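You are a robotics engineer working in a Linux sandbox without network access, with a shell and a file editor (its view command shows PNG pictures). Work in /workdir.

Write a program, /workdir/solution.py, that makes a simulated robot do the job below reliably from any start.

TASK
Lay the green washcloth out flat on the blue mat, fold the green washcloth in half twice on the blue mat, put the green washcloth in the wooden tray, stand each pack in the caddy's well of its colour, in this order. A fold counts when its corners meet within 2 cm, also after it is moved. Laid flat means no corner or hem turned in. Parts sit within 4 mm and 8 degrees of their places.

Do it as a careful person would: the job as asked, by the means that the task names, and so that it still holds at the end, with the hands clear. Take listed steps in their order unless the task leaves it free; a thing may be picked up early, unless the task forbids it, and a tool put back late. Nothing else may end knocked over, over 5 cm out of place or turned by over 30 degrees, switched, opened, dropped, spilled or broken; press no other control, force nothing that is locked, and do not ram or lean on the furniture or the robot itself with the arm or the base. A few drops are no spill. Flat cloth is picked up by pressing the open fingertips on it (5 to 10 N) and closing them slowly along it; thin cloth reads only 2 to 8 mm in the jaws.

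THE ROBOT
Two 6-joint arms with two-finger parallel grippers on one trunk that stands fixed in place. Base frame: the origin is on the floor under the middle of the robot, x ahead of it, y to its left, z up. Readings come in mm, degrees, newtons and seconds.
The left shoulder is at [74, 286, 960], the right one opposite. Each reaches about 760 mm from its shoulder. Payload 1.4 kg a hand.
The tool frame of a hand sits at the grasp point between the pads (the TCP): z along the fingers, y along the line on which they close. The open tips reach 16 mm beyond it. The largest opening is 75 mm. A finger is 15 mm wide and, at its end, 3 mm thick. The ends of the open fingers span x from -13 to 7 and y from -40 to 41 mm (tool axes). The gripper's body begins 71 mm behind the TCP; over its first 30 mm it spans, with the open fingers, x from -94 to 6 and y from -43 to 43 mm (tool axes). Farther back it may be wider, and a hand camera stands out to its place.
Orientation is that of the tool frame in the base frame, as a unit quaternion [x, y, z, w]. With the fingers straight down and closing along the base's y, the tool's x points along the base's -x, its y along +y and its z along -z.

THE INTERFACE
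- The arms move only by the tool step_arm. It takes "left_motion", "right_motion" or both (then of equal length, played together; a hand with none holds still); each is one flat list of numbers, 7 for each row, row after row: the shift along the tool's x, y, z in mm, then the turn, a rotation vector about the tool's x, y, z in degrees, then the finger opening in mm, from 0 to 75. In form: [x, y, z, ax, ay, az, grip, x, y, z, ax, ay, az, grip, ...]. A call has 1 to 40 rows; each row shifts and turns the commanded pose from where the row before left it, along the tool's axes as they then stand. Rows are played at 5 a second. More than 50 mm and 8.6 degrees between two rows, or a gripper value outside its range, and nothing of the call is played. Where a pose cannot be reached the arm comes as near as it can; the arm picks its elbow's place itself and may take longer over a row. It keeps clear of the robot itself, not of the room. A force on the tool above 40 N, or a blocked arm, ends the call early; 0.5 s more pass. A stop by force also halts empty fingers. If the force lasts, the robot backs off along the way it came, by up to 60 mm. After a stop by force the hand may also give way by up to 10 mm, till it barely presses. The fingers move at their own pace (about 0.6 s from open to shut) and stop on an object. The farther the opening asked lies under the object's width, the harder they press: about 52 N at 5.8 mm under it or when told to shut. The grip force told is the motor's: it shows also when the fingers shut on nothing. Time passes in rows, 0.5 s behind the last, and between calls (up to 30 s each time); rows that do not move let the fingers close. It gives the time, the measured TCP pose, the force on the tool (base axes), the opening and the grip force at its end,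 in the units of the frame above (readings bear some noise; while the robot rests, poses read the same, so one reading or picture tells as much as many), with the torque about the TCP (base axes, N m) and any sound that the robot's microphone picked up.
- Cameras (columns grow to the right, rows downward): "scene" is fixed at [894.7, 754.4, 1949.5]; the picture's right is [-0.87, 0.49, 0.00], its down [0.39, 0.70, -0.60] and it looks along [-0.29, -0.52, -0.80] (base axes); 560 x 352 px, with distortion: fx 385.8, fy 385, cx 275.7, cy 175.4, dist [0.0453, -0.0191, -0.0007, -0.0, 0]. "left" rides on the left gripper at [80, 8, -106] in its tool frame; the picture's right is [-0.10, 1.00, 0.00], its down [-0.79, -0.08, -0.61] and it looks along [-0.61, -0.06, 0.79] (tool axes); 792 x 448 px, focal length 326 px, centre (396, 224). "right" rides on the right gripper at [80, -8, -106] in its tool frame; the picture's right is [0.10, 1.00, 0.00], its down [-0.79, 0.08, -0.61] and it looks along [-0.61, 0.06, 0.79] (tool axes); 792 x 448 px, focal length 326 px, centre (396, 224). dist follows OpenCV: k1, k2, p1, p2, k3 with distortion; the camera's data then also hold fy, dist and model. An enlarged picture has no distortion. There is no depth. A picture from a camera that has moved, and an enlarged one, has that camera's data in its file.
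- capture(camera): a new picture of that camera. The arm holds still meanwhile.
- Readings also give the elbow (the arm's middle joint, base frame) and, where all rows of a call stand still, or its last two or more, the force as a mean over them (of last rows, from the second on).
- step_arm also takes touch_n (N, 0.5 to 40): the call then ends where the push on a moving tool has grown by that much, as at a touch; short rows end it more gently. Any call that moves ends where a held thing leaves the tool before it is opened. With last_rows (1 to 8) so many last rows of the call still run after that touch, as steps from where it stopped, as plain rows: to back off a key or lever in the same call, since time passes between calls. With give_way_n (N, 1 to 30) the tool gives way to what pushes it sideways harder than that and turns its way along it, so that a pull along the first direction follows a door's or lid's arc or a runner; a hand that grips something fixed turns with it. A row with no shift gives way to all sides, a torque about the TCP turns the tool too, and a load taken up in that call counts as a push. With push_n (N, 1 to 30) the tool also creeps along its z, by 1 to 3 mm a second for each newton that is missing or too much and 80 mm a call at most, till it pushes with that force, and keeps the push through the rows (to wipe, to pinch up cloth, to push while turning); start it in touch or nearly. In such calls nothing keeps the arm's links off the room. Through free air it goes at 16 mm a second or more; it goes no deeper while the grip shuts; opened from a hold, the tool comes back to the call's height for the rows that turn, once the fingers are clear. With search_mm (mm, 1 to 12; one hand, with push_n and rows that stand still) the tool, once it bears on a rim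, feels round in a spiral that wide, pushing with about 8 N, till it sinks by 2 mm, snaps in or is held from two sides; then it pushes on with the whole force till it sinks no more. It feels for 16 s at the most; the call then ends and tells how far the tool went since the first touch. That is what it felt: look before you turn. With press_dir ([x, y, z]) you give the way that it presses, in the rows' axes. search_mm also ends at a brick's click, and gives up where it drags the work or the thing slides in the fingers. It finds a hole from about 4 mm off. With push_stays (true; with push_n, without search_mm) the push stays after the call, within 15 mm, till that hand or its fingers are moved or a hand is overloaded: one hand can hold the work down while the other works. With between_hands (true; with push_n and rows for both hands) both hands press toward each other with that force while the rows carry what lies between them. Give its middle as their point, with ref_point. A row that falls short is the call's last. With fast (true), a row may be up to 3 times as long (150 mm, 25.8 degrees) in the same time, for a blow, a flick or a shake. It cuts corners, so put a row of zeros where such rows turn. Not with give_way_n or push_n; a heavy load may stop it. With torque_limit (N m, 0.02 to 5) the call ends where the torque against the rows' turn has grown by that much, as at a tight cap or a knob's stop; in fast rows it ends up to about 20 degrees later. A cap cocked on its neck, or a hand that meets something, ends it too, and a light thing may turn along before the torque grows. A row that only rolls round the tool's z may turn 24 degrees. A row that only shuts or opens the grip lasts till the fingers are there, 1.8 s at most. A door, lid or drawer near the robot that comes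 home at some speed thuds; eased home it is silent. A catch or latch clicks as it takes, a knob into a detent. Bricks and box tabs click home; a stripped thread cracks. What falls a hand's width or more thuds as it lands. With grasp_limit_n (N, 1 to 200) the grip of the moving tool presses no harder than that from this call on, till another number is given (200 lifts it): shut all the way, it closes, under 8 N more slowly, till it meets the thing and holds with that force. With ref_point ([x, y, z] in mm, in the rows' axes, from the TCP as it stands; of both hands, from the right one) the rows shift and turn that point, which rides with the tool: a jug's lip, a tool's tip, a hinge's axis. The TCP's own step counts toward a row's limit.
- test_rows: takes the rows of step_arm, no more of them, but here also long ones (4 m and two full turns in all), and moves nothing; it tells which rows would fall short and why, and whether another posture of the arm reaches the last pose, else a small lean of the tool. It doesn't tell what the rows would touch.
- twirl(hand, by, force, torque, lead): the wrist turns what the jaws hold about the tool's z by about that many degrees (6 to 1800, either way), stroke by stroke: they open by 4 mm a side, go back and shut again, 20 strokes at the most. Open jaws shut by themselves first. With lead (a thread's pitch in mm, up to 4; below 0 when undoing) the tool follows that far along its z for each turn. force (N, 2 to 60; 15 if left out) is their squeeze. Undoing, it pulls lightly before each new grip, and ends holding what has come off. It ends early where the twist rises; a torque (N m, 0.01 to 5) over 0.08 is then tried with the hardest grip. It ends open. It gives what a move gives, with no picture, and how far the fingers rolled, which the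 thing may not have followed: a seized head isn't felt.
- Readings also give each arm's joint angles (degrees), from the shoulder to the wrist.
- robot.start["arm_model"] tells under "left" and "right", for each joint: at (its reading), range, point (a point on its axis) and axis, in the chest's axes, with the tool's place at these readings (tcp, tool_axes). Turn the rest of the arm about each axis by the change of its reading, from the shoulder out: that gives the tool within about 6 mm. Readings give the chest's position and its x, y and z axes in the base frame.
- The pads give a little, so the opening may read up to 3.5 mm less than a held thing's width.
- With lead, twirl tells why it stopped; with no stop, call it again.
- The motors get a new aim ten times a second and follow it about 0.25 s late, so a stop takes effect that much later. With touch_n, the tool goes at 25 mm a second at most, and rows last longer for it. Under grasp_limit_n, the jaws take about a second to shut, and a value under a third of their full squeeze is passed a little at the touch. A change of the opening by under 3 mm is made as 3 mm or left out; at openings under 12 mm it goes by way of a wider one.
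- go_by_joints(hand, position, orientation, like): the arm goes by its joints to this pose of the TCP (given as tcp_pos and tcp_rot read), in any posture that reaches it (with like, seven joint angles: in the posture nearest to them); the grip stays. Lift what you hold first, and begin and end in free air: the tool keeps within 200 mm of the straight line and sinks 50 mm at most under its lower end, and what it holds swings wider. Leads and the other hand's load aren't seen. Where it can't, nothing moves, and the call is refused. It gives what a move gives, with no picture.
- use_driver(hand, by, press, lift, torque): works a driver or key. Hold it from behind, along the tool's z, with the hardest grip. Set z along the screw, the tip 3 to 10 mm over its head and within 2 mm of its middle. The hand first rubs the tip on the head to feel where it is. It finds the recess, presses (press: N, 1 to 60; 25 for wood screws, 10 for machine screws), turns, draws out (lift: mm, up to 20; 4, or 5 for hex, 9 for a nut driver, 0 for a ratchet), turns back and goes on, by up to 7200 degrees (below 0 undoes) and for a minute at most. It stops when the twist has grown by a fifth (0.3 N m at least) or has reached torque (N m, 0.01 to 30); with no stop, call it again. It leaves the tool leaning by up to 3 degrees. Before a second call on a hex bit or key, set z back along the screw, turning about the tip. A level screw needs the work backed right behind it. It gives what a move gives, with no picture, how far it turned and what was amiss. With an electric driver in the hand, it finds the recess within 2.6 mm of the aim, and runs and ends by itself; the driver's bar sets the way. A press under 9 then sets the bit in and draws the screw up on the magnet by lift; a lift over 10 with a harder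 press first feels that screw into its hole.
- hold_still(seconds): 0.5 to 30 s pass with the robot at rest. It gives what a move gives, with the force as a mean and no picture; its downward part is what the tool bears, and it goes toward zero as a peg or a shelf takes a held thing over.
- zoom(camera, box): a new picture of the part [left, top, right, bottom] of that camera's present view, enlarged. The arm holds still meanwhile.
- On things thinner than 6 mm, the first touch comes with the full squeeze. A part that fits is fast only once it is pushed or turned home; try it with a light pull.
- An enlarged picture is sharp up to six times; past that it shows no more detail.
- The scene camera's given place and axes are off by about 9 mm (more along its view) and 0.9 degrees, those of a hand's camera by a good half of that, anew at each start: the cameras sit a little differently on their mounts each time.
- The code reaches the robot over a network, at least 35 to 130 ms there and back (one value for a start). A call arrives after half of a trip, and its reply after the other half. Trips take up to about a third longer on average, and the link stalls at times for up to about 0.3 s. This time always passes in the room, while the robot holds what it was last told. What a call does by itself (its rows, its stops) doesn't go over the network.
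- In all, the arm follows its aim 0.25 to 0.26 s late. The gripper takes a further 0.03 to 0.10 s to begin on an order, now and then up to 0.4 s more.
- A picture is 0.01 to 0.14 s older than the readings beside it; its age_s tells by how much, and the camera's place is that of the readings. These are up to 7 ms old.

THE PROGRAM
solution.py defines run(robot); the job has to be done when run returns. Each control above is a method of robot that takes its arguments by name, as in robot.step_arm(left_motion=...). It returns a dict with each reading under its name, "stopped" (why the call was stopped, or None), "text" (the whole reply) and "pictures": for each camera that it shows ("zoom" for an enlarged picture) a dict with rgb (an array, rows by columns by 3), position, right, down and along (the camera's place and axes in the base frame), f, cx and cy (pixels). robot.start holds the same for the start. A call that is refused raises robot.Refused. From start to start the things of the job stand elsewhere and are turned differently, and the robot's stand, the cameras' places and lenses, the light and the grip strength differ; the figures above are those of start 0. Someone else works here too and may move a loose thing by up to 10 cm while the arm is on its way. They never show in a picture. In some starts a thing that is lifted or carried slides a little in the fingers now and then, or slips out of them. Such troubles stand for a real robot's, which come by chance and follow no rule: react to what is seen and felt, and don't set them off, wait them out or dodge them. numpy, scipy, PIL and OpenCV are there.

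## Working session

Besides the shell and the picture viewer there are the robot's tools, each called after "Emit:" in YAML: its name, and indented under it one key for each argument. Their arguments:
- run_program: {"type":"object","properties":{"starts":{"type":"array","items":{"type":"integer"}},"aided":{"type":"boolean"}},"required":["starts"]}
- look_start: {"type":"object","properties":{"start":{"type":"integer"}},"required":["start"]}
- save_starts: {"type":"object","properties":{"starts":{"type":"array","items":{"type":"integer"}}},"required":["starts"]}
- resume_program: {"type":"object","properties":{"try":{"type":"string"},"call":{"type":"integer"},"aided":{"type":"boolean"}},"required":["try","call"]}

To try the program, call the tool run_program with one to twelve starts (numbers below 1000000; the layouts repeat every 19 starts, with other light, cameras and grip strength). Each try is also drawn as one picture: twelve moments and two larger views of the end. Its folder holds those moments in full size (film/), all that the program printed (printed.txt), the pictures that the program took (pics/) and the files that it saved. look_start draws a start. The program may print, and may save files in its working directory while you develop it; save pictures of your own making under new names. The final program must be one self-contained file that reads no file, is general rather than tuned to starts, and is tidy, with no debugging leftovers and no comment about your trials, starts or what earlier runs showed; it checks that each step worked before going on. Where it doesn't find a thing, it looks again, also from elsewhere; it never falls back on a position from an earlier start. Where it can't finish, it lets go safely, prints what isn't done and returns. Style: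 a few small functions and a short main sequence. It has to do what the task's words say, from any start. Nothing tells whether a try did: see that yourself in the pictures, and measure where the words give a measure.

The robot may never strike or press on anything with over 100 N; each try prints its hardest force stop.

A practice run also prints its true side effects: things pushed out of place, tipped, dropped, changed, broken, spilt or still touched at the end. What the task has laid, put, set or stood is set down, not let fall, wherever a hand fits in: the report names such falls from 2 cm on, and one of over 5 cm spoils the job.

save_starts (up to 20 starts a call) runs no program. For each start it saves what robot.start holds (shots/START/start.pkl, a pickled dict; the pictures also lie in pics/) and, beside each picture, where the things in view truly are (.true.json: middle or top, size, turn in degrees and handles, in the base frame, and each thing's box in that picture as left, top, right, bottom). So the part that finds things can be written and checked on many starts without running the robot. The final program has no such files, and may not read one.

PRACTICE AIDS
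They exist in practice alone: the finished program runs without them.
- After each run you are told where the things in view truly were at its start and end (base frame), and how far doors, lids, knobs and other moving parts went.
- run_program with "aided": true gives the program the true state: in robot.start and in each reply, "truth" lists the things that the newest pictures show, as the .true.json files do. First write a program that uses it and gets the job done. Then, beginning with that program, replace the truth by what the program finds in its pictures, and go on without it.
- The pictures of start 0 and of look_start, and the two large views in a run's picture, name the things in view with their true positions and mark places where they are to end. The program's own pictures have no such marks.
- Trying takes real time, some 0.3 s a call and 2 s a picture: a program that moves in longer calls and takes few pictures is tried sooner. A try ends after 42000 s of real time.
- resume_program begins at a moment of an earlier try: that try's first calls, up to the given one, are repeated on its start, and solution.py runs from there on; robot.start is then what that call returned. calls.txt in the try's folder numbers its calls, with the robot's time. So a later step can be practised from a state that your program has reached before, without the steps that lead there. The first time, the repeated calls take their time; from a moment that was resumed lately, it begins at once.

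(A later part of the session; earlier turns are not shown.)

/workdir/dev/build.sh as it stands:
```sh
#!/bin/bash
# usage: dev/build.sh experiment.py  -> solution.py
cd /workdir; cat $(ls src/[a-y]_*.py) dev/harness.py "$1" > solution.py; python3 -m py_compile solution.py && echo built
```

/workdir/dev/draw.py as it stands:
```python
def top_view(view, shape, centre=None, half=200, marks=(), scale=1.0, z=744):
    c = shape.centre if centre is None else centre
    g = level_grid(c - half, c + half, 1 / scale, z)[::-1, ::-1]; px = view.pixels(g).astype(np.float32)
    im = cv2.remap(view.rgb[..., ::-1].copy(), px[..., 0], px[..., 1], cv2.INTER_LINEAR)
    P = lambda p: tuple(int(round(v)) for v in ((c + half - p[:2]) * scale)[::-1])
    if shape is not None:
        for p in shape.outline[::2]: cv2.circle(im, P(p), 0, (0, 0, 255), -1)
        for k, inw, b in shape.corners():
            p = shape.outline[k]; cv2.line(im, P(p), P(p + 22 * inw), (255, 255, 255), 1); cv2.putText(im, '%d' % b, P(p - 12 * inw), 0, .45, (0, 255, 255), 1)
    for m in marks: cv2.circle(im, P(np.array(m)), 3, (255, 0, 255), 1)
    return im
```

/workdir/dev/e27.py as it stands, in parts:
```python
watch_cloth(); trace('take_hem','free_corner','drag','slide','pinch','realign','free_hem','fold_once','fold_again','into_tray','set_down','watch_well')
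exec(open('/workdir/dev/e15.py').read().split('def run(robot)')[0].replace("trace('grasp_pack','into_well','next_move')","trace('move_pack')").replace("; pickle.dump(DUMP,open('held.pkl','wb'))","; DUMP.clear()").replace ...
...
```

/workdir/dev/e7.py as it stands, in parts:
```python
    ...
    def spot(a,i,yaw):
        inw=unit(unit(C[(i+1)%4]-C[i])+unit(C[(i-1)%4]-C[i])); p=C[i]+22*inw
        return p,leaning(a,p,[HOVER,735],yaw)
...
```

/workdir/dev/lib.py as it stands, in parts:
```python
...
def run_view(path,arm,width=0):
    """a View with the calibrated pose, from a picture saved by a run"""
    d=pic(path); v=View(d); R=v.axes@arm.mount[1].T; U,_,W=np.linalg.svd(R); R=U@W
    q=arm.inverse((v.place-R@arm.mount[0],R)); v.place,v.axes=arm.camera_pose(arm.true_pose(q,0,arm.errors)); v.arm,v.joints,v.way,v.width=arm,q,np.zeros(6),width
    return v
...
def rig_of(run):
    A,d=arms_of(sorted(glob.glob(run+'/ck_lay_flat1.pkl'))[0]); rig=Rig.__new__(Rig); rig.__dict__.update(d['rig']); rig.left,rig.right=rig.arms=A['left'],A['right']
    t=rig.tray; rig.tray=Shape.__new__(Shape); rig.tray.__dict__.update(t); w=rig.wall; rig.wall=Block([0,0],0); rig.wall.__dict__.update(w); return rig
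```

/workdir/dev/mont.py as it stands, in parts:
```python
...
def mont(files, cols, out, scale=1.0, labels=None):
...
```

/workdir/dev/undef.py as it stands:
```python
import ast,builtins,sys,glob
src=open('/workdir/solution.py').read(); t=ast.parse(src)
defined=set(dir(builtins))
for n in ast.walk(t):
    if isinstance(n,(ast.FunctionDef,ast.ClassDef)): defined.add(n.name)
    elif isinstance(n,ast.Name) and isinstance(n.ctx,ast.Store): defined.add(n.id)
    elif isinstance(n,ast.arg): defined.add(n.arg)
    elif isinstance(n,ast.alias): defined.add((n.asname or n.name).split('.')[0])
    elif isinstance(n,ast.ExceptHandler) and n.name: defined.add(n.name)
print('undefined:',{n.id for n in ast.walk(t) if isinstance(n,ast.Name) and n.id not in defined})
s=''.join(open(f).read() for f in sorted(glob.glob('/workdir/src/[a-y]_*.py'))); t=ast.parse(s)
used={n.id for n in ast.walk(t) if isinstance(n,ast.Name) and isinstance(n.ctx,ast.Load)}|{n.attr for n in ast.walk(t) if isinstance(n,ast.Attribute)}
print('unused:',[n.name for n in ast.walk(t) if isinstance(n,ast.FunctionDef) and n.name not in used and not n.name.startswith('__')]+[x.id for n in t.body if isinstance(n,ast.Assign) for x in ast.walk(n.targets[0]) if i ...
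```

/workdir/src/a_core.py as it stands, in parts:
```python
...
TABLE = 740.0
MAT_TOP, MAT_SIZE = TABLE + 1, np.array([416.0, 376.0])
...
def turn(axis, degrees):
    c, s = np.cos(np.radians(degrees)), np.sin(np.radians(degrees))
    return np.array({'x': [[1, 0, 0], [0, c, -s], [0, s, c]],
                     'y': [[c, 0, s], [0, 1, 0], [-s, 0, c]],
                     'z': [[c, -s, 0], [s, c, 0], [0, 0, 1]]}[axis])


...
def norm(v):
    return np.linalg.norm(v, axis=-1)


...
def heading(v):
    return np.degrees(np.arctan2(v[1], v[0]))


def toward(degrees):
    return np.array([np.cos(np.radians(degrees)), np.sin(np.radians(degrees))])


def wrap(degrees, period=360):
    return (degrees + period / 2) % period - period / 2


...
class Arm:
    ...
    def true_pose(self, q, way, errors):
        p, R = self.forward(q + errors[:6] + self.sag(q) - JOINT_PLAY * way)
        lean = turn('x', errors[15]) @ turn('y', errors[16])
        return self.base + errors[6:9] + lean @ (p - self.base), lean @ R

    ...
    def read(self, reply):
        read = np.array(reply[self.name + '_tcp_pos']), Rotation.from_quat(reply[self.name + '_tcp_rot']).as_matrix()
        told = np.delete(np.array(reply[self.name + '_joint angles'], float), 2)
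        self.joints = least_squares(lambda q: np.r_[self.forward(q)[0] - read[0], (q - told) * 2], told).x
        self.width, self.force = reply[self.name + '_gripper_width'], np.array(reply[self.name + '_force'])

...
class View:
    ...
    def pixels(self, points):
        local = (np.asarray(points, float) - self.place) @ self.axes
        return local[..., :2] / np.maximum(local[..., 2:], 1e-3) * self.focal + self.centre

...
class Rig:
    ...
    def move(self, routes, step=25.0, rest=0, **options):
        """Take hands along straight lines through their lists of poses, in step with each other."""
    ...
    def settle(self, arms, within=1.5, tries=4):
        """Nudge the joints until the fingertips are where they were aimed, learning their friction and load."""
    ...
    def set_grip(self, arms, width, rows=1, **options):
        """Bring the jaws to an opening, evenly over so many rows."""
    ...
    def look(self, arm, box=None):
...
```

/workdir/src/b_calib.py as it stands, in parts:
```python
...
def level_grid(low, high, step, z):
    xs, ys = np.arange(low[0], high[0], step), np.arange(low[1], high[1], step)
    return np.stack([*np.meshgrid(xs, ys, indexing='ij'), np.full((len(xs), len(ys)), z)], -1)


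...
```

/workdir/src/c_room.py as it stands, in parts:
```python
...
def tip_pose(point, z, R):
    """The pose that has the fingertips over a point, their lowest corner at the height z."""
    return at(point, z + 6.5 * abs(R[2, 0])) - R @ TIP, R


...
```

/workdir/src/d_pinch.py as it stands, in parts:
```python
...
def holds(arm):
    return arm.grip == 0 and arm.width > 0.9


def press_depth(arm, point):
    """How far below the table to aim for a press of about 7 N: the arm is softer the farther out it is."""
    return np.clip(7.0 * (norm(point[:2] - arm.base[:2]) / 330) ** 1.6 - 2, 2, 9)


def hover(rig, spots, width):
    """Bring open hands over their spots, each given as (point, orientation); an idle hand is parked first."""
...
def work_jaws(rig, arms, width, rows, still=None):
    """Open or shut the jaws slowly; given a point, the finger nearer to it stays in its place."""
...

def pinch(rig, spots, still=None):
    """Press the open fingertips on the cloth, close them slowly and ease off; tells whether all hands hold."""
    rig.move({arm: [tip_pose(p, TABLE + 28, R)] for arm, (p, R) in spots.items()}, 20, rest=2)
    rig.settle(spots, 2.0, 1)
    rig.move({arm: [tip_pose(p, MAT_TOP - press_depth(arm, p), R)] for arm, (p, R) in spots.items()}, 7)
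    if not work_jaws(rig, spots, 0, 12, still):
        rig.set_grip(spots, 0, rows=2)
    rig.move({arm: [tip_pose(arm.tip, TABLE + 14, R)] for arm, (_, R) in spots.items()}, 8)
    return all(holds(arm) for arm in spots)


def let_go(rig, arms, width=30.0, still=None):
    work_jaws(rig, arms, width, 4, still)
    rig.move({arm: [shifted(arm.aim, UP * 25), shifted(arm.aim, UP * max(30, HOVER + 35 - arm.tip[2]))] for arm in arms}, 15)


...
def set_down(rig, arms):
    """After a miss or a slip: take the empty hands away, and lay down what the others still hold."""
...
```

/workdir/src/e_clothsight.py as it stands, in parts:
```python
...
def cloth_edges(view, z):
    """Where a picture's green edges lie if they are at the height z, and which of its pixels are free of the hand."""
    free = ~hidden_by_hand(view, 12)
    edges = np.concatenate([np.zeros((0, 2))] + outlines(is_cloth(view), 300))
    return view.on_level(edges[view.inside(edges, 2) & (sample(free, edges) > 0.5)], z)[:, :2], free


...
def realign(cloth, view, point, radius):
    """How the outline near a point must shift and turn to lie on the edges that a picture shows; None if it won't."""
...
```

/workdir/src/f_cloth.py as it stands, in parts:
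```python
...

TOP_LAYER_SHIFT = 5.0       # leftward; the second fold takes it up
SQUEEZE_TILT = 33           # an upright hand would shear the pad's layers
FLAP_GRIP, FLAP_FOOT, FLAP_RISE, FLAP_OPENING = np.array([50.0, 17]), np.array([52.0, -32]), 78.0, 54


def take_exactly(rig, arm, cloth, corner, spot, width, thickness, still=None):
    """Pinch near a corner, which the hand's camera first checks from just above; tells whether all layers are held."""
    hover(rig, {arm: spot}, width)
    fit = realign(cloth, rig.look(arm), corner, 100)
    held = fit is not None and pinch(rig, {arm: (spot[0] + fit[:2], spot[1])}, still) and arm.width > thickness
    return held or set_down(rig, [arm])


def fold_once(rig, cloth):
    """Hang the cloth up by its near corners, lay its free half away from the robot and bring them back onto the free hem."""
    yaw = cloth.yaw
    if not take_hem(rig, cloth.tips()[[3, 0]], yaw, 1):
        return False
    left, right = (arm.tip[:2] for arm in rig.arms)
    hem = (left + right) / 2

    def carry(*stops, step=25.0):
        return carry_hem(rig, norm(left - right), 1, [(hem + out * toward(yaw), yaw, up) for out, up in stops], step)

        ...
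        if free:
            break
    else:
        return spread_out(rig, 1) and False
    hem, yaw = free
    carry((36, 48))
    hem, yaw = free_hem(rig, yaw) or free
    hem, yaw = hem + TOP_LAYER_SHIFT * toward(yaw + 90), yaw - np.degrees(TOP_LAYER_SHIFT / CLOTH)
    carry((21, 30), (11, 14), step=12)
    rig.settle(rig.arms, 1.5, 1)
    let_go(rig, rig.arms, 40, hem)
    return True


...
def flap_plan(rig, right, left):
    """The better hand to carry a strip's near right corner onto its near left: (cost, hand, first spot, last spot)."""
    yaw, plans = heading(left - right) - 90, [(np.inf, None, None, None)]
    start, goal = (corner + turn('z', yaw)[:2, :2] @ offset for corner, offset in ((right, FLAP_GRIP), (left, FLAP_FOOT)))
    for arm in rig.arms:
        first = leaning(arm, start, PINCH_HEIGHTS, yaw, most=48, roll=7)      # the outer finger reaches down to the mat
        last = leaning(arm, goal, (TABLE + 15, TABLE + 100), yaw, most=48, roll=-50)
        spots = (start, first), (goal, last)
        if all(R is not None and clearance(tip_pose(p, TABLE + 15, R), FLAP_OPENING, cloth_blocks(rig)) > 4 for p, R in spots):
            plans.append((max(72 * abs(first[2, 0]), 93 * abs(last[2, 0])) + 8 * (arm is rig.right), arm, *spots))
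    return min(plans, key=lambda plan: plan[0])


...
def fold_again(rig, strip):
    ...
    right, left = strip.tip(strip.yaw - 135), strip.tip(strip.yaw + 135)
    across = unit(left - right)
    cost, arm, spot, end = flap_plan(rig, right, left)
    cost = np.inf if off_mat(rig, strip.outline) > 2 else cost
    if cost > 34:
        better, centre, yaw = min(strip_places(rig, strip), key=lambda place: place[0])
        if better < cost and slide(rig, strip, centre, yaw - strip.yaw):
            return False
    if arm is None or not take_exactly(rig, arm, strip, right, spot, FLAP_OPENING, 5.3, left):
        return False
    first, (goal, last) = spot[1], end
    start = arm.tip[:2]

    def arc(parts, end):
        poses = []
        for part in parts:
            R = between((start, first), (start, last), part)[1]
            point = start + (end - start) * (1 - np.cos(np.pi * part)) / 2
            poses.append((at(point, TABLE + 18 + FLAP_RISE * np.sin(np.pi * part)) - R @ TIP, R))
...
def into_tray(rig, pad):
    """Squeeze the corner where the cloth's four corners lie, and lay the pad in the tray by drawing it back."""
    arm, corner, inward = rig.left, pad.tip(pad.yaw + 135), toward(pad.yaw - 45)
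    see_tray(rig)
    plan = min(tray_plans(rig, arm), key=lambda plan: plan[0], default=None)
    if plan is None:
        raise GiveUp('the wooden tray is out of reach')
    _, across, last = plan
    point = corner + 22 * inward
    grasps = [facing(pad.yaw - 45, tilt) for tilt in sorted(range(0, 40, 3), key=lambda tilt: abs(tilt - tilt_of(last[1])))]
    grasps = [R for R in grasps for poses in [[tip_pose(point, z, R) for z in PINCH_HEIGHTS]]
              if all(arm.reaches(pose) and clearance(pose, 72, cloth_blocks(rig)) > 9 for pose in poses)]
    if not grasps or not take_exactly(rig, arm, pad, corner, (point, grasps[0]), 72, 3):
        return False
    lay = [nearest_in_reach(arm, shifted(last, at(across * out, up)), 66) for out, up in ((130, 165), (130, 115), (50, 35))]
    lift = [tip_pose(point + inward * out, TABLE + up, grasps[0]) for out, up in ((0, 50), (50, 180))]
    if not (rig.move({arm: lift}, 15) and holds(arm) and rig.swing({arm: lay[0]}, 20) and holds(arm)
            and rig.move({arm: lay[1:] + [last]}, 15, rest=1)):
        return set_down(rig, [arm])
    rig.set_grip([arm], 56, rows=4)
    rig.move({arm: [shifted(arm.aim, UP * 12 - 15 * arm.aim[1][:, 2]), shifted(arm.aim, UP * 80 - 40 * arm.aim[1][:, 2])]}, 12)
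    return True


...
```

```bash
cd /workdir && sed -n 106,131p runs/052_start5/log.txt | grep capture | cut -c1-60; sed -n 116,141p runs/052_start11/log.txt | grep capture | cut -c1-60; ls runs/052_start5/pics | head -50 | tr '\n' ' '; cat dev/mont.py
```

```text
  #91 t=167.7 rt=0.7 capture  {'camera': 'left'}
  #93 t=168.8 rt=0.6 capture  {'camera': 'left'}
  #95 t=169.8 rt=0.6 capture  {'camera': 'left'}
  #97 t=170.9 rt=0.6 capture  {'camera': 'left'}
  #99 t=172.0 rt=0.6 capture  {'camera': 'left'}
  #101 t=173.0 rt=0.6 capture  {'camera': 'left'}
  #101 t=240.8 rt=0.8 capture  {'camera': 'left'}
  #103 t=242.0 rt=0.9 capture  {'camera': 'left'}
  #105 t=243.4 rt=0.9 capture  {'camera': 'left'}
  #107 t=244.7 rt=1.0 capture  {'camera': 'left'}
  #109 t=245.9 rt=0.8 capture  {'camera': 'left'}
  #111 t=247.2 rt=1.0 capture  {'camera': 'left'}
000_left.json 000_left.png 000_right.json 000_right.png 000_scene.json 000_scene.png 005_left.json 005_left.png 007_left.json 007_left.png 009_left.json 009_left.png 012_left.json 012_left.png 014_left.json 014_left.png 016_left.json 016_left.png 017_zoom.json 017_zoom.png 024_right.json 024_right.png 027_right.json 027_right.png 029_right.json 029_right.png 031_right.json 031_right.png 034_right.json 034_right.png 036_right.json 036_right.png 037_zoom.json 037_zoom.png 043_left.json 043_left.png 044_scene.json 044_scene.png 046_left.json 046_left.png 049_left.json 049_left.png 064_scene.json 064_scene.png 066_left.json 066_left.png 069_left.json 069_left.png 071_left.json 071_left.png import sys, cv2, numpy as np
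def mont(files, cols, out, scale=1.0, labels=None):
    ims=[cv2.imread(f) if isinstance(f,str) else f for f in files]
    ims=[cv2.resize(i,None,fx=scale,fy=scale,interpolation=cv2.INTER_AREA if scale<1 else cv2.INTER_CUBIC) for i in ims]
    h=max(i.shape[0] for i in ims); w=max(i.shape[1] for i in ims)
    rows=(len(ims)+cols-1)//cols
    o=np.zeros((rows*h,cols*w,3),np.uint8)
    for k,i in enumerate(ims):
        r,c=divmod(k,cols); o[r*h:r*h+i.shape[0],c*w:c*w+i.shape[1]]=i
        l=labels[k] if labels else (files[k] if isinstance(files[k],str) else str(k))
        cv2.putText(o,str(l)[-38:],(c*w+3,r*h+14),0,0.45,(0,255,255),1)
    cv2.imwrite(out,o)
if __name__=='__main__':
    mont(sys.argv[4:],int(sys.argv[2]),sys.argv[1],float(sys.argv[3]))
```

```bash
cd /workdir && python3 dev/mont.py /tmp/m.png 3 0.55 runs/052_start5/pics/0{91,93,95,97,99}_left.png runs/052_start5/pics/101_left.png runs/052_start11/pics/1{01,03,05,07,09,11}_left.png
```

```text
[ WARN:0@0.008] global loadsave.cpp:275 findDecoder imread_('runs/052_start5/pics/091_left.png'): can't open/read file: check file path/integrity
[ WARN:0@0.008] global loadsave.cpp:275 findDecoder imread_('runs/052_start5/pics/093_left.png'): can't open/read file: check file path/integrity
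[ WARN:0@0.008] global loadsave.cpp:275 findDecoder imread_('runs/052_start5/pics/095_left.png'): can't open/read file: check file path/integrity
[ WARN:0@0.008] global loadsave.cpp:275 findDecoder imread_('runs/052_start5/pics/097_left.png'): can't open/read file: check file path/integrity
[ WARN:0@0.019] global loadsave.cpp:275 findDecoder imread_('runs/052_start5/pics/101_left.png'): can't open/read file: check file path/integrity
[ WARN:0@0.019] global loadsave.cpp:275 findDecoder imread_('runs/052_start11/pics/101_left.png'): can't open/read file: check file path/integrity
[ WARN:0@0.019] global loadsave.cpp:275 findDecoder imread_('runs/052_start11/pics/103_left.png'): can't open/read file: check file path/integrity
[ WARN:0@0.039] global loadsave.cpp:275 findDecoder imread_('runs/052_start11/pics/109_left.png'): can't open/read file: check file path/integrity
[ WARN:0@0.039] global loadsave.cpp:275 findDecoder imread_('runs/052_start11/pics/111_left.png'): can't open/read file: check file path/integrity
Traceback (most recent call last):
  File "/workdir/dev/mont.py", line 14, in <module>
    mont(sys.argv[4:],int(sys.argv[2]),sys.argv[1],float(sys.argv[3]))
    ~~~~^^^^^^^^^^^^^^^^^^^^^^^^^^^^^^^^^^^^^^^^^^^^^^^^^^^^^^^^^^^^^^
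  File "/workdir/dev/mont.py", line 4, in mont
    ims=[cv2.resize(i,None,fx=scale,fy=scale,interpolation=cv2.INTER_AREA if scale<1 else cv2.INTER_CUBIC) for i in ims]
         ~~~~~~~~~~^^^^^^^^^^^^^^^^^^^^^^^^^^^^^^^^^^^^^^^^^^^^^^^^^^^^^^^^^^^^^^^^^^^^^^^^^^^^^^^^^^^^^^^
cv2.error: OpenCV(4.12.0) /io/opencv/modules/imgproc/src/resize.cpp:4208: error: (-215:Assertion failed) !ssize.empty() in function 'resize'
```

View /tmp/m.png

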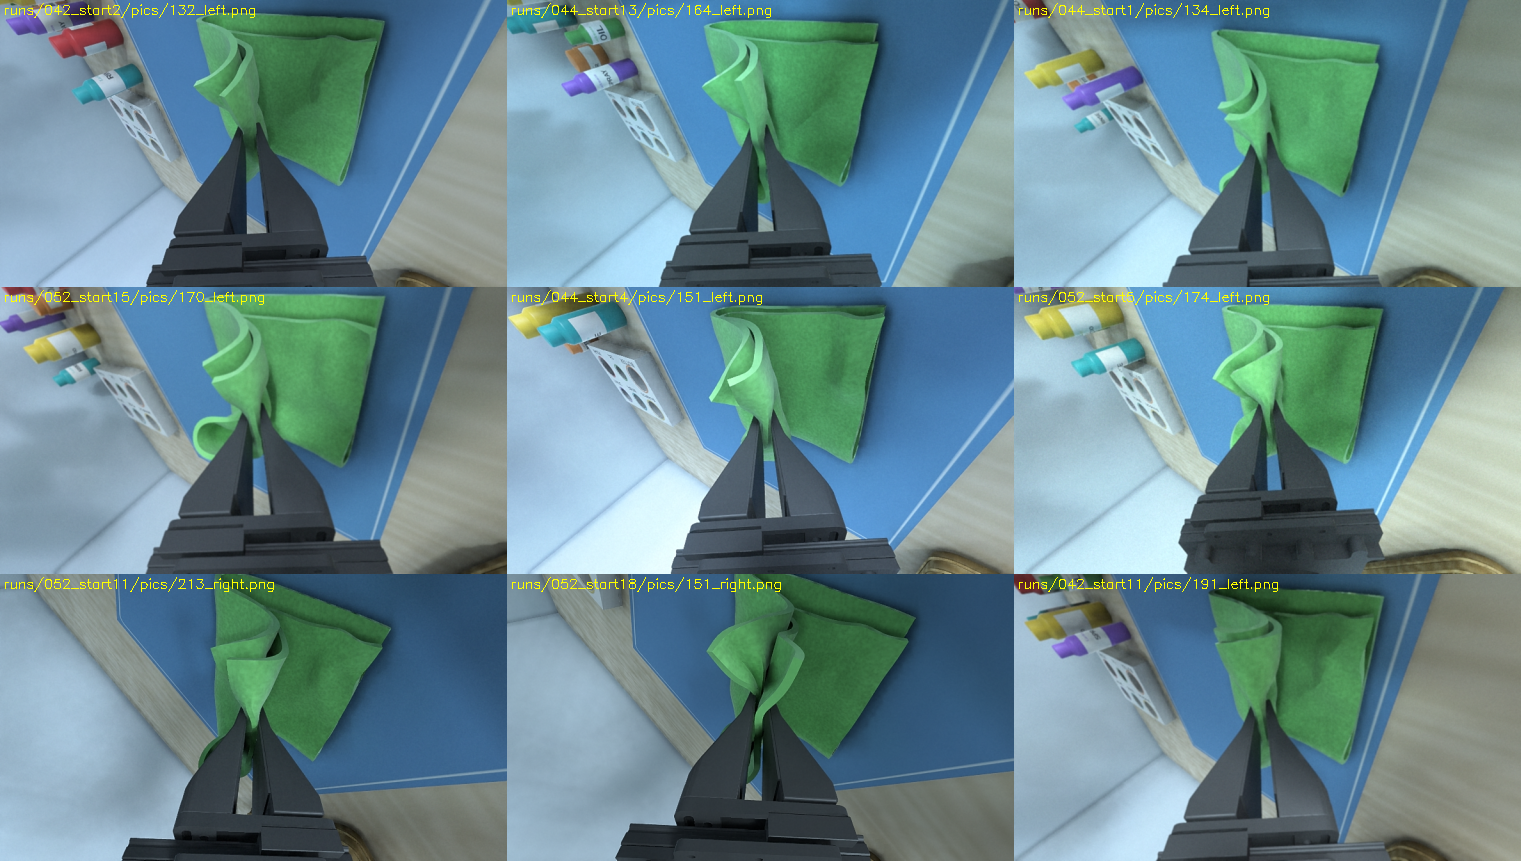

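```bash
cd /workdir && ls runs/052_start5/pics/*.png | sed 's/.*\///' | sed -n 24,48p | tr '\n' ' '; echo; ls runs/052_start11/pics/*.png | sed 's/.*\///' | sed -n 26,52p | tr '\n' ' '
```

```text
069_left.png 071_left.png 073_left.png 076_left.png 078_left.png 079_right.png 092_scene.png 094_left.png 096_left.png 097_scene.png 099_left.png 100_right.png 110_left.png 112_left.png 114_left.png 116_left.png 118_left.png 120_left.png 126_scene.png 127_scene.png 129_left.png 131_left.png 133_left.png 134_right.png 144_left.png 
077_left.png 092_scene.png 094_left.png 096_left.png 103_scene.png 105_left.png 107_left.png 110_left.png 111_scene.png 113_left.png 114_right.png 123_left.png 125_left.png 127_left.png 129_left.png 131_left.png 134_left.png 140_scene.png 141_scene.png 143_left.png 145_left.png 147_left.png 150_left.png 151_right.png 160_left.png 161_right.png 163_left.png 
```

```bash
cd /workdir && python3 dev/mont.py /tmp/m2.png 3 0.55 runs/052_start5/pics/1{10,12,14,16,18,20}_left.png runs/052_start11/pics/1{23,25,27,29,31,34}_left.png
```

```text
(no output)
```

View /tmp/m2.png

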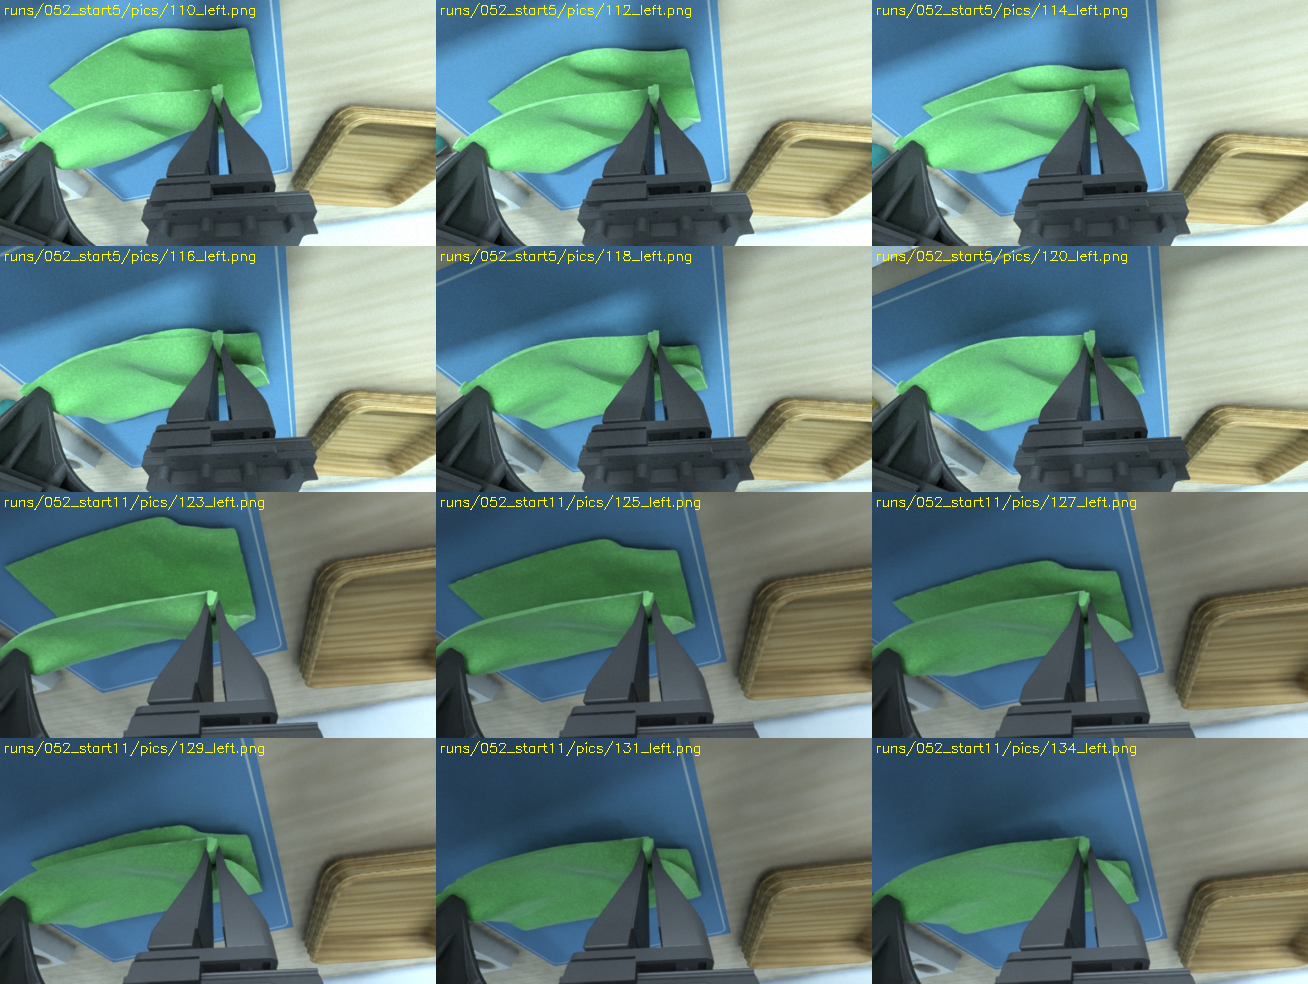

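```bash
cd /workdir && cat dev/lib.py | head -60; ls runs/052_start5/*.pkl | tr '\n' ' '
```

```text
import json,glob,pickle,os,sys
exec(''.join(open(f).read() for f in sorted(glob.glob('/workdir/src/[a-y]_*.py'))))
sys.path.insert(0,'/workdir/dev')
from mont import mont
np.set_printoptions(suppress=True,linewidth=220,precision=1)
def pic(path):
    d=json.load(open(path[:-4]+'.json')); d['rgb']=cv2.imread(path)[...,::-1].copy(); return d
def undump(d,arms=None):
    v=View(dict(rgb=d['rgb'],f=d['focal'][0],cx=d['centre'][0]+.5,cy=d['centre'][1]+.5),(d['place'],d['axes']))
    v.joints,v.way,v.width=d['joints'],d['way'],d['width']; v.arm=arms[d['arm']] if arms else Arm(d['arm'] or 'left'); return v
def arms_of(ck):
    d=pickle.load(open(ck,'rb')); A={}
    for s in d['arms']: a=Arm(s['name']); a.errors=np.r_[s['errors'],0,0][:17]; a.lens=s.get('lens'); A[a.name]=a
    return A,d
def run_view(path,arm,width=0):
    """a View with the calibrated pose, from a picture saved by a run"""
    d=pic(path); v=View(d); R=v.axes@arm.mount[1].T; U,_,W=np.linalg.svd(R); R=U@W
    q=arm.inverse((v.place-R@arm.mount[0],R)); v.place,v.axes=arm.camera_pose(arm.true_pose(q,0,arm.errors)); v.arm,v.joints,v.way,v.width=arm,q,np.zeros(6),width
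    return v
exec(open('/workdir/dev/draw.py').read())

def rig_of(run):
    A,d=arms_of(sorted(glob.glob(run+'/ck_lay_flat1.pkl'))[0]); rig=Rig.__new__(Rig); rig.__dict__.update(d['rig']); rig.left,rig.right=rig.arms=A['left'],A['right']
    t=rig.tray; rig.tray=Shape.__new__(Shape); rig.tray.__dict__.update(t); w=rig.wall; rig.wall=Block([0,0],0); rig.wall.__dict__.update(w); return rig
runs/052_start5/ck_fold_again1.pkl runs/052_start5/ck_fold_once1.pkl runs/052_start5/ck_fold_once2.pkl runs/052_start5/ck_into_tray1.pkl runs/052_start5/ck_lay_flat1.pkl runs/052_start5/ck_packs.pkl runs/052_start5/sh_01.pkl runs/052_start5/sh_02.pkl runs/052_start5/sh_03.pkl runs/052_start5/sh_04.pkl runs/052_start5/sh_05.pkl runs/052_start5/sh_06.pkl runs/052_start5/sh_07.pkl 
```

```bash
cd /workdir && cat > /tmp/t.py <<'E'
exec(open('/workdir/dev/lib.py').read())
ims=[]
for run,yaw,ns in (('runs/052_start5',-2,(110,112,114,116,144)),('runs/052_start11',-5.2,(123,125,127,129,160))):
    rig=rig_of(run)
    for n in ns:
        v=run_view('%s/pics/%03d_left.png'%(run,n),rig.left,4); near=rig.left.true_pose(v.joints,0,rig.left.errors)[0]
        edges,_=cloth_edges(v,744); edges=edges[norm(edges-near[:2])<130]; out=yaw+135
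        tip=edges[(edges@toward(out)).argmax()]
        res=[]
        for r in (15,25):
            fl=edges[np.abs(norm(edges-tip)-r)<3]-tip; s=wrap(heading(fl.T)-out+180); res+=[s.min(),s.max()]
        print(run[-7:],n,near.round(),tip.round(),np.round(res))
        c=near[:2]-[30,0]; g=level_grid(c-110,c+110,0.7,744)[::-1,::-1]; px=v.pixels(g).astype(np.float32)
        im=cv2.remap(v.rgb[...,::-1].copy(),px[...,0],px[...,1],cv2.INTER_LINEAR)
        cv2.circle(im,tuple(int(x) for x in ((c+110-tip)/0.7)[::-1]),3,(0,0,255),1); ims.append(im)
mont(ims,5,'/tmp/m2.png',0.9)
E
python3 /tmp/t.py
```

```text
_start5 110 [398. 107. 838.] [365. 148.] [-59.  55. -57.  50.]
_start5 112 [381. 108. 827.] [366. 148.] [-58.  57. -57.  51.]
_start5 114 [363. 108. 819.] [369. 147.] [-61.  56. -59.  50.]
_start5 116 [344. 109. 815.] [370. 147.] [-61.  58. -61.  51.]
_start5 144 [396. 110. 837.] [336. 147.] [45. 47. 46. 47.]
start11 123 [409.  27. 836.] [380.  59.] [-61.  55. -62.  51.]
start11 125 [392.  28. 826.] [381.  59.] [-63.  55. -62.  51.]
start11 127 [373.  31. 818.] [382.  59.] [-64.  57. -63.  51.]
start11 129 [355.  32. 813.] [383.  59.] [-64.  58. -64.  52.]
start11 160 [395.  20. 841.] [371.  72.] [-54.  51. -53.  45.]
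```

View /tmp/m2.png

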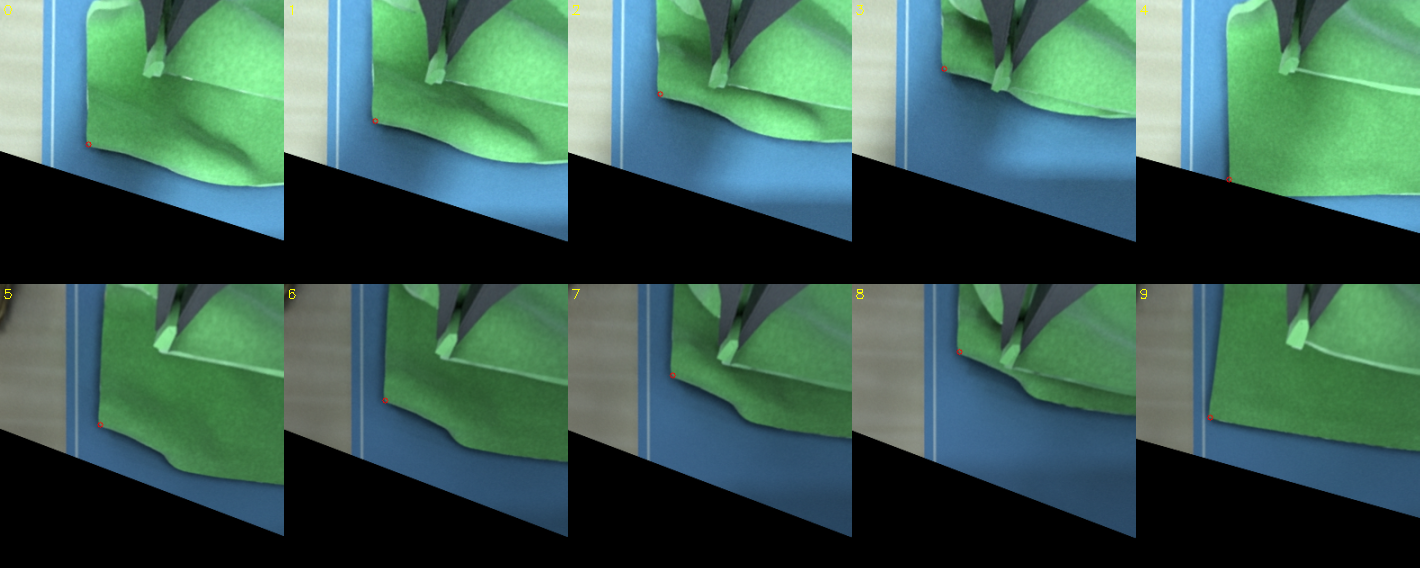

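```bash
cd /workdir && python3 - <<'E'
import re
p='src/d_pinch.py'; s=open(p).read()
old=s[s.index('def pinch(rig'):s.index('def let_go(')]
new='''def press_on(rig, spots):
    rig.move({arm: [tip_pose(p, TABLE + 28, R)] for arm, (p, R) in spots.items()}, 20, rest=2, grasp_limit_n=200)
    rig.settle(spots, 2.0, 1)
    rig.move({arm: [tip_pose(p, MAT_TOP - press_depth(arm, p), R)] for arm, (p, R) in spots.items()}, 7)


def pinch(rig, spots, still=None):
    """Press the open fingertips on the cloth, close them slowly and ease off; tells whether all hands hold."""
    press_on(rig, spots)
    if not work_jaws(rig, spots, 0, 12, still):
        rig.set_grip(spots, 0, rows=2)
    rig.move({arm: [tip_pose(arm.tip, TABLE + 14, R)] for arm, (_, R) in spots.items()}, 8)
    return all(holds(arm) for arm in spots)


def gather(rig, arm, spot):
    """Bunch a stack of layers between the fingers, and hold it so lightly that they stay in place."""
    press_on(rig, {arm: spot})
    rig.set_grip([arm], 26, 12)
    rig.move({arm: [tip_pose(arm.tip, TABLE + 8, spot[1])]}, 8)
    rig.set_grip([arm], 0, grasp_limit_n=5)
    return arm.width > 6


'''
s=s.replace(old,new); open(p,'w').write(s)

p='src/f_cloth.py'; s=open(p).read()
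old=s[s.index('def take_exactly('):s.index('def fold_once(')]
new='''def exact_spot(rig, arm, cloth, corner, spot, width):
    """A spot near a corner, as the hand's camera finds it from just above; None if the cloth is not there."""
    hover(rig, {arm: spot}, width)
    fit = realign(cloth, rig.look(arm), corner, 100)
    return None if fit is None else (spot[0] + fit[:2], spot[1])


'''
s=s.replace(old,new)
s=s.replace('''    if arm is None or not take_exactly(rig, arm, strip, right, spot, FLAP_OPENING, 5.3, left):
        return False
''','''    spot = arm and exact_spot(rig, arm, strip, right, spot, FLAP_OPENING)
    if not (spot and pinch(rig, {arm: spot}, left) and arm.width > BOTH_LAYERS):
        return set_down(rig, [arm] if arm else [])
''')
s=s.replace('''    if not grasps or not take_exactly(rig, arm, pad, corner, (point, grasps[0]), 72, 3):
        return False
''','''    spot = grasps and exact_spot(rig, arm, pad, corner, (point, grasps[0]), 72)
    if not (spot and gather(rig, arm, spot)):
        return set_down(rig, [arm])
''')
s=s.replace('''    rig.set_grip([arm], 56, rows=4)
''','''    arm.grip = arm.width
    rig.set_grip([arm], 56, rows=4, grasp_limit_n=200)
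''')
s=s.replace('TOP_LAYER_SHIFT = 5.0 ','TOP_LAYER_SHIFT = 6.0 ')
s=s.replace('''FLAP_GRIP, FLAP_FOOT,''','''BOTH_LAYERS = 5.3           # the least opening that the strip leaves in the jaws
FLAP_GRIP, FLAP_FOOT,''')
s=s.replace("carry((21, 30), (11, 14), step=12)","carry((16, 30), (4.5, 14), step=12)")
s=s.replace('''    start, goal = (corner + turn('z', yaw)[:2, :2] @ offset for corner, offset in ((right, FLAP_GRIP), (left, FLAP_FOOT)))
    for arm in rig.arms:
''','''    axes = turn('z', yaw)[:2, :2]
    for arm in rig.arms:
        start, goal = right + axes @ FLAP_GRIP, left + axes @ (FLAP_FOOT + [0, 3 * arm.side])
''')
s=s.replace("np.array([52.0, -32])","np.array([52.0, -34])")
open(p,'w').write(s)
E
grep -n "FLAP_FOOT" src/*.py; sed -n 140,152p src/h_packs.py; sed -n 262,272p src/h_packs.py; cat dev/foldstat.py dev/flapstat.py; python3 dev/flapstat.py '0[45]*' | tail -22
```

```text
src/f_cloth.py:166:FLAP_GRIP, FLAP_FOOT, FLAP_RISE, FLAP_OPENING = np.array([50.0, 17]), np.array([52.0, -34]), 78.0, 54
src/f_cloth.py:221:        start, goal = right + axes @ FLAP_GRIP, left + axes @ (FLAP_FOOT + [0, 3 * arm.side])
        if first:
            if not (rig.swing({arm: lifted(arm, grasp, PACKS_TOP + 40)}, rest=0)
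                    and rig.move({arm: [lifted(arm, grasp, grasp[0][2] + 35), grasp]}, 10, rest=2)):
                rig.move({arm: [lifted(arm, arm.aim, PACKS_TOP + 50)]}, 15)
                return None
        elif norm(arm.pose[0] - grasp[0]) > 2.5:
            rig.move({arm: [grasp]}, rest=2)
            rig.settle([arm], 1.5, 2)
    rig.set_grip([arm], 0, rows=4, grasp_limit_n=PACK_GRIP)
    p, R = arm.pose
    return ((pack.foot - p) @ R * [1, 0, 1], unit(pack.axis @ R * [1, 0, 1])) if carries(arm, pack) else None


                spot = free_spot(rig, obstacles(rig, packs, pack))
                release = upright_at(spot, hold, facing(arm.bearing(spot), tilt_of(release[1])))
        if not done and carries(arm, pack) and carry_pack(rig, pack, hold, release):
            rig.move({arm: [lifted(arm, release, release[0][2] + 15), shifted(release, -UP)]}, 10, rest=2)
        width = 2 * pack.radius + 9
    if hold is not None or arm.grip == 0:
        rig.set_grip([arm], width, rows=3, grasp_limit_n=200)
        rig.move({arm: [lifted(arm, arm.aim, arm.aim[0][2] + 25), lifted(arm, shifted(arm.aim, UP * 26), PACKS_TOP + 50)]}, 15)
    return done


import re,sys,glob,numpy as np
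rows=[]
for run in sorted(r for p in sys.argv[1:] for r in glob.glob('runs/'+p)):
    L=open(run+'/log.txt').read().split('\n'); one=two=tray=None
    for k,l in enumerate(L):
        m=re.match(r'    (fold_once|fold_again|into_tray) D',l)
        if not m or '-> False' in ''.join(x for x in L[k-3:k] if x.startswith(m[1])): continue
        C=np.array(re.findall(r'\((-?\d+),(-?\d+)\|(\d+)\)',l),float)
        if m[1]=='fold_once':
            left=np.argsort(-C[:,1]); l_,r_=left[:2],left[2:]; l_=l_[np.argsort(C[l_,2])]; r_=r_[np.argsort(C[r_,2])]
            t=C[l_].mean(0)-C[r_].mean(0); t=t[:2]/np.linalg.norm(t[:2]); A=np.array([[t[1],-t[0]],t])
            one=np.r_[A@(C[l_[1]]-C[l_[0]])[:2],A@(C[r_[1]]-C[r_[0]])[:2]]; two=tray=None
        sp=max(np.linalg.norm(a[:2]-b[:2]) for a in C for b in C)
        if m[1]=='fold_again' and one is not None: two=np.r_[(C[l_[1]]-C[l_[0]])[:2],(C[r_[1]]-C[r_[0]])[:2],(C[r_[0]]-C[l_[0]])[:2],sp]
        if m[1]=='into_tray': tray=sp,np.ptp(C[:,2])
    if two is not None:
        print('%-12s f1 L(%3.0f,%3.0f) R(%3.0f,%3.0f) | 2-1(%3.0f,%3.0f) 3-4(%3.0f,%3.0f) 4-1(%3.0f,%3.0f) sp %2.0f'%(run[5:],*one,*two),'| tray %.0f dz %.0f'%tray if tray else ''); rows.append(np.r_[one,two])
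R=np.array(rows); R=R[R[:,-1]<40]; print('mean',R.mean(0).round(1)); print('sd  ',R.std(0).round(1))
exec(open('/workdir/dev/lib.py').read())
import re
for run in sorted(r for p in sys.argv[1:] for r in glob.glob('runs/'+p)):
    L=open(run+'/log.txt').read().split('\n'); ks=[i for i,l in enumerate(L) if l.startswith('fold_again') and 'True' in l]
    if not ks: continue
    k=ks[-1]; j=max(i for i in range(k) if L[i].startswith('CHECKPOINT fold_again')); n=int([l for l in L[:j] if l.startswith('SEE')][-1].split()[1])
    d,C0=pickle.load(open(run+'/sh_%02d.pkl'%n,'rb')); s=Shape.__new__(Shape); s.__dict__.update(d)
    S=L[j:k]; hand=[l for l in S if l.startswith('pinch')][0].split('{')[1][:1]; fits=[eval(l.split('->')[1]) for l in S if l.startswith('realign')]
    C1=np.array(eval(re.search(r'\[\[.*?\]\]',[l for l in L[k:] if l.startswith('TRUE')][0])[0]),float); o=np.argsort(C1[:,2])
    right,left=s.tip(s.yaw-135),s.tip(s.yaw+135); A=turn('z',heading(left-right)-90)[:2,:2]
    f=lambda v:'(%3.0f,%3.0f)'%tuple(v@A); fit=np.array((fits[-1] or [0,0])[:2]); goal=left+A@FLAP_FOOT+fit
    print(run[5:].ljust(11),hand,'seenL-L1',f(left-C0[o[0]]),'seenR-L4',f(right-C0[o[3]]),'fit1',f(np.array(fits[0][:2])),'drag',f(C1[o[0],:2]-C0[o[0]]),'fit2',f(fit),'goal-L1',f(goal-C1[o[0],:2]),'L4-goal',f(C1[o[3],:2]-goal),'L3-goal',f(C1[o[2],:2]-goal),'4-1',f(C1[o[3],:2]-C1[o[0],:2]))Traceback (most recent call last):
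  File "/workdir/dev/flapstat.py", line 7, in <module>
    d,C0=pickle.load(open(run+'/sh_%02d.pkl'%n,'rb')); s=Shape.__new__(Shape); s.__dict__.update(d)
                     ~~~~^^^^^^^^^^^^^^^^^^^^^^^^^^^
FileNotFoundError: [Errno 2] No such file or directory: 'runs/040_start0/sh_05.pkl'
```

```bash
cd /workdir && python3 - <<'E'
p='src/f_cloth.py'; s=open(p).read()
s=s.replace('''    spot = arm and exact_spot(rig, arm, strip, right, spot, FLAP_OPENING)
    if not (spot and pinch(rig, {arm: spot}, left) and arm.width > BOTH_LAYERS):
        return set_down(rig, [arm] if arm else [])
''','''    if arm is None:
        return False
    spot = exact_spot(rig, arm, strip, right, spot, FLAP_OPENING)
    if not (spot and pinch(rig, {arm: spot}, left) and arm.width > BOTH_LAYERS):
        return set_down(rig, [arm])
''')
open(p,'w').write(s)
E
sed -i "s/'pinch','realign'/'pinch','gather','realign'/" dev/e27.py
dev/build.sh dev/e27.py && python3 dev/undef.py
```

```text
built
undefined: {'WELLS', 'NAMES'}
unused: []
```

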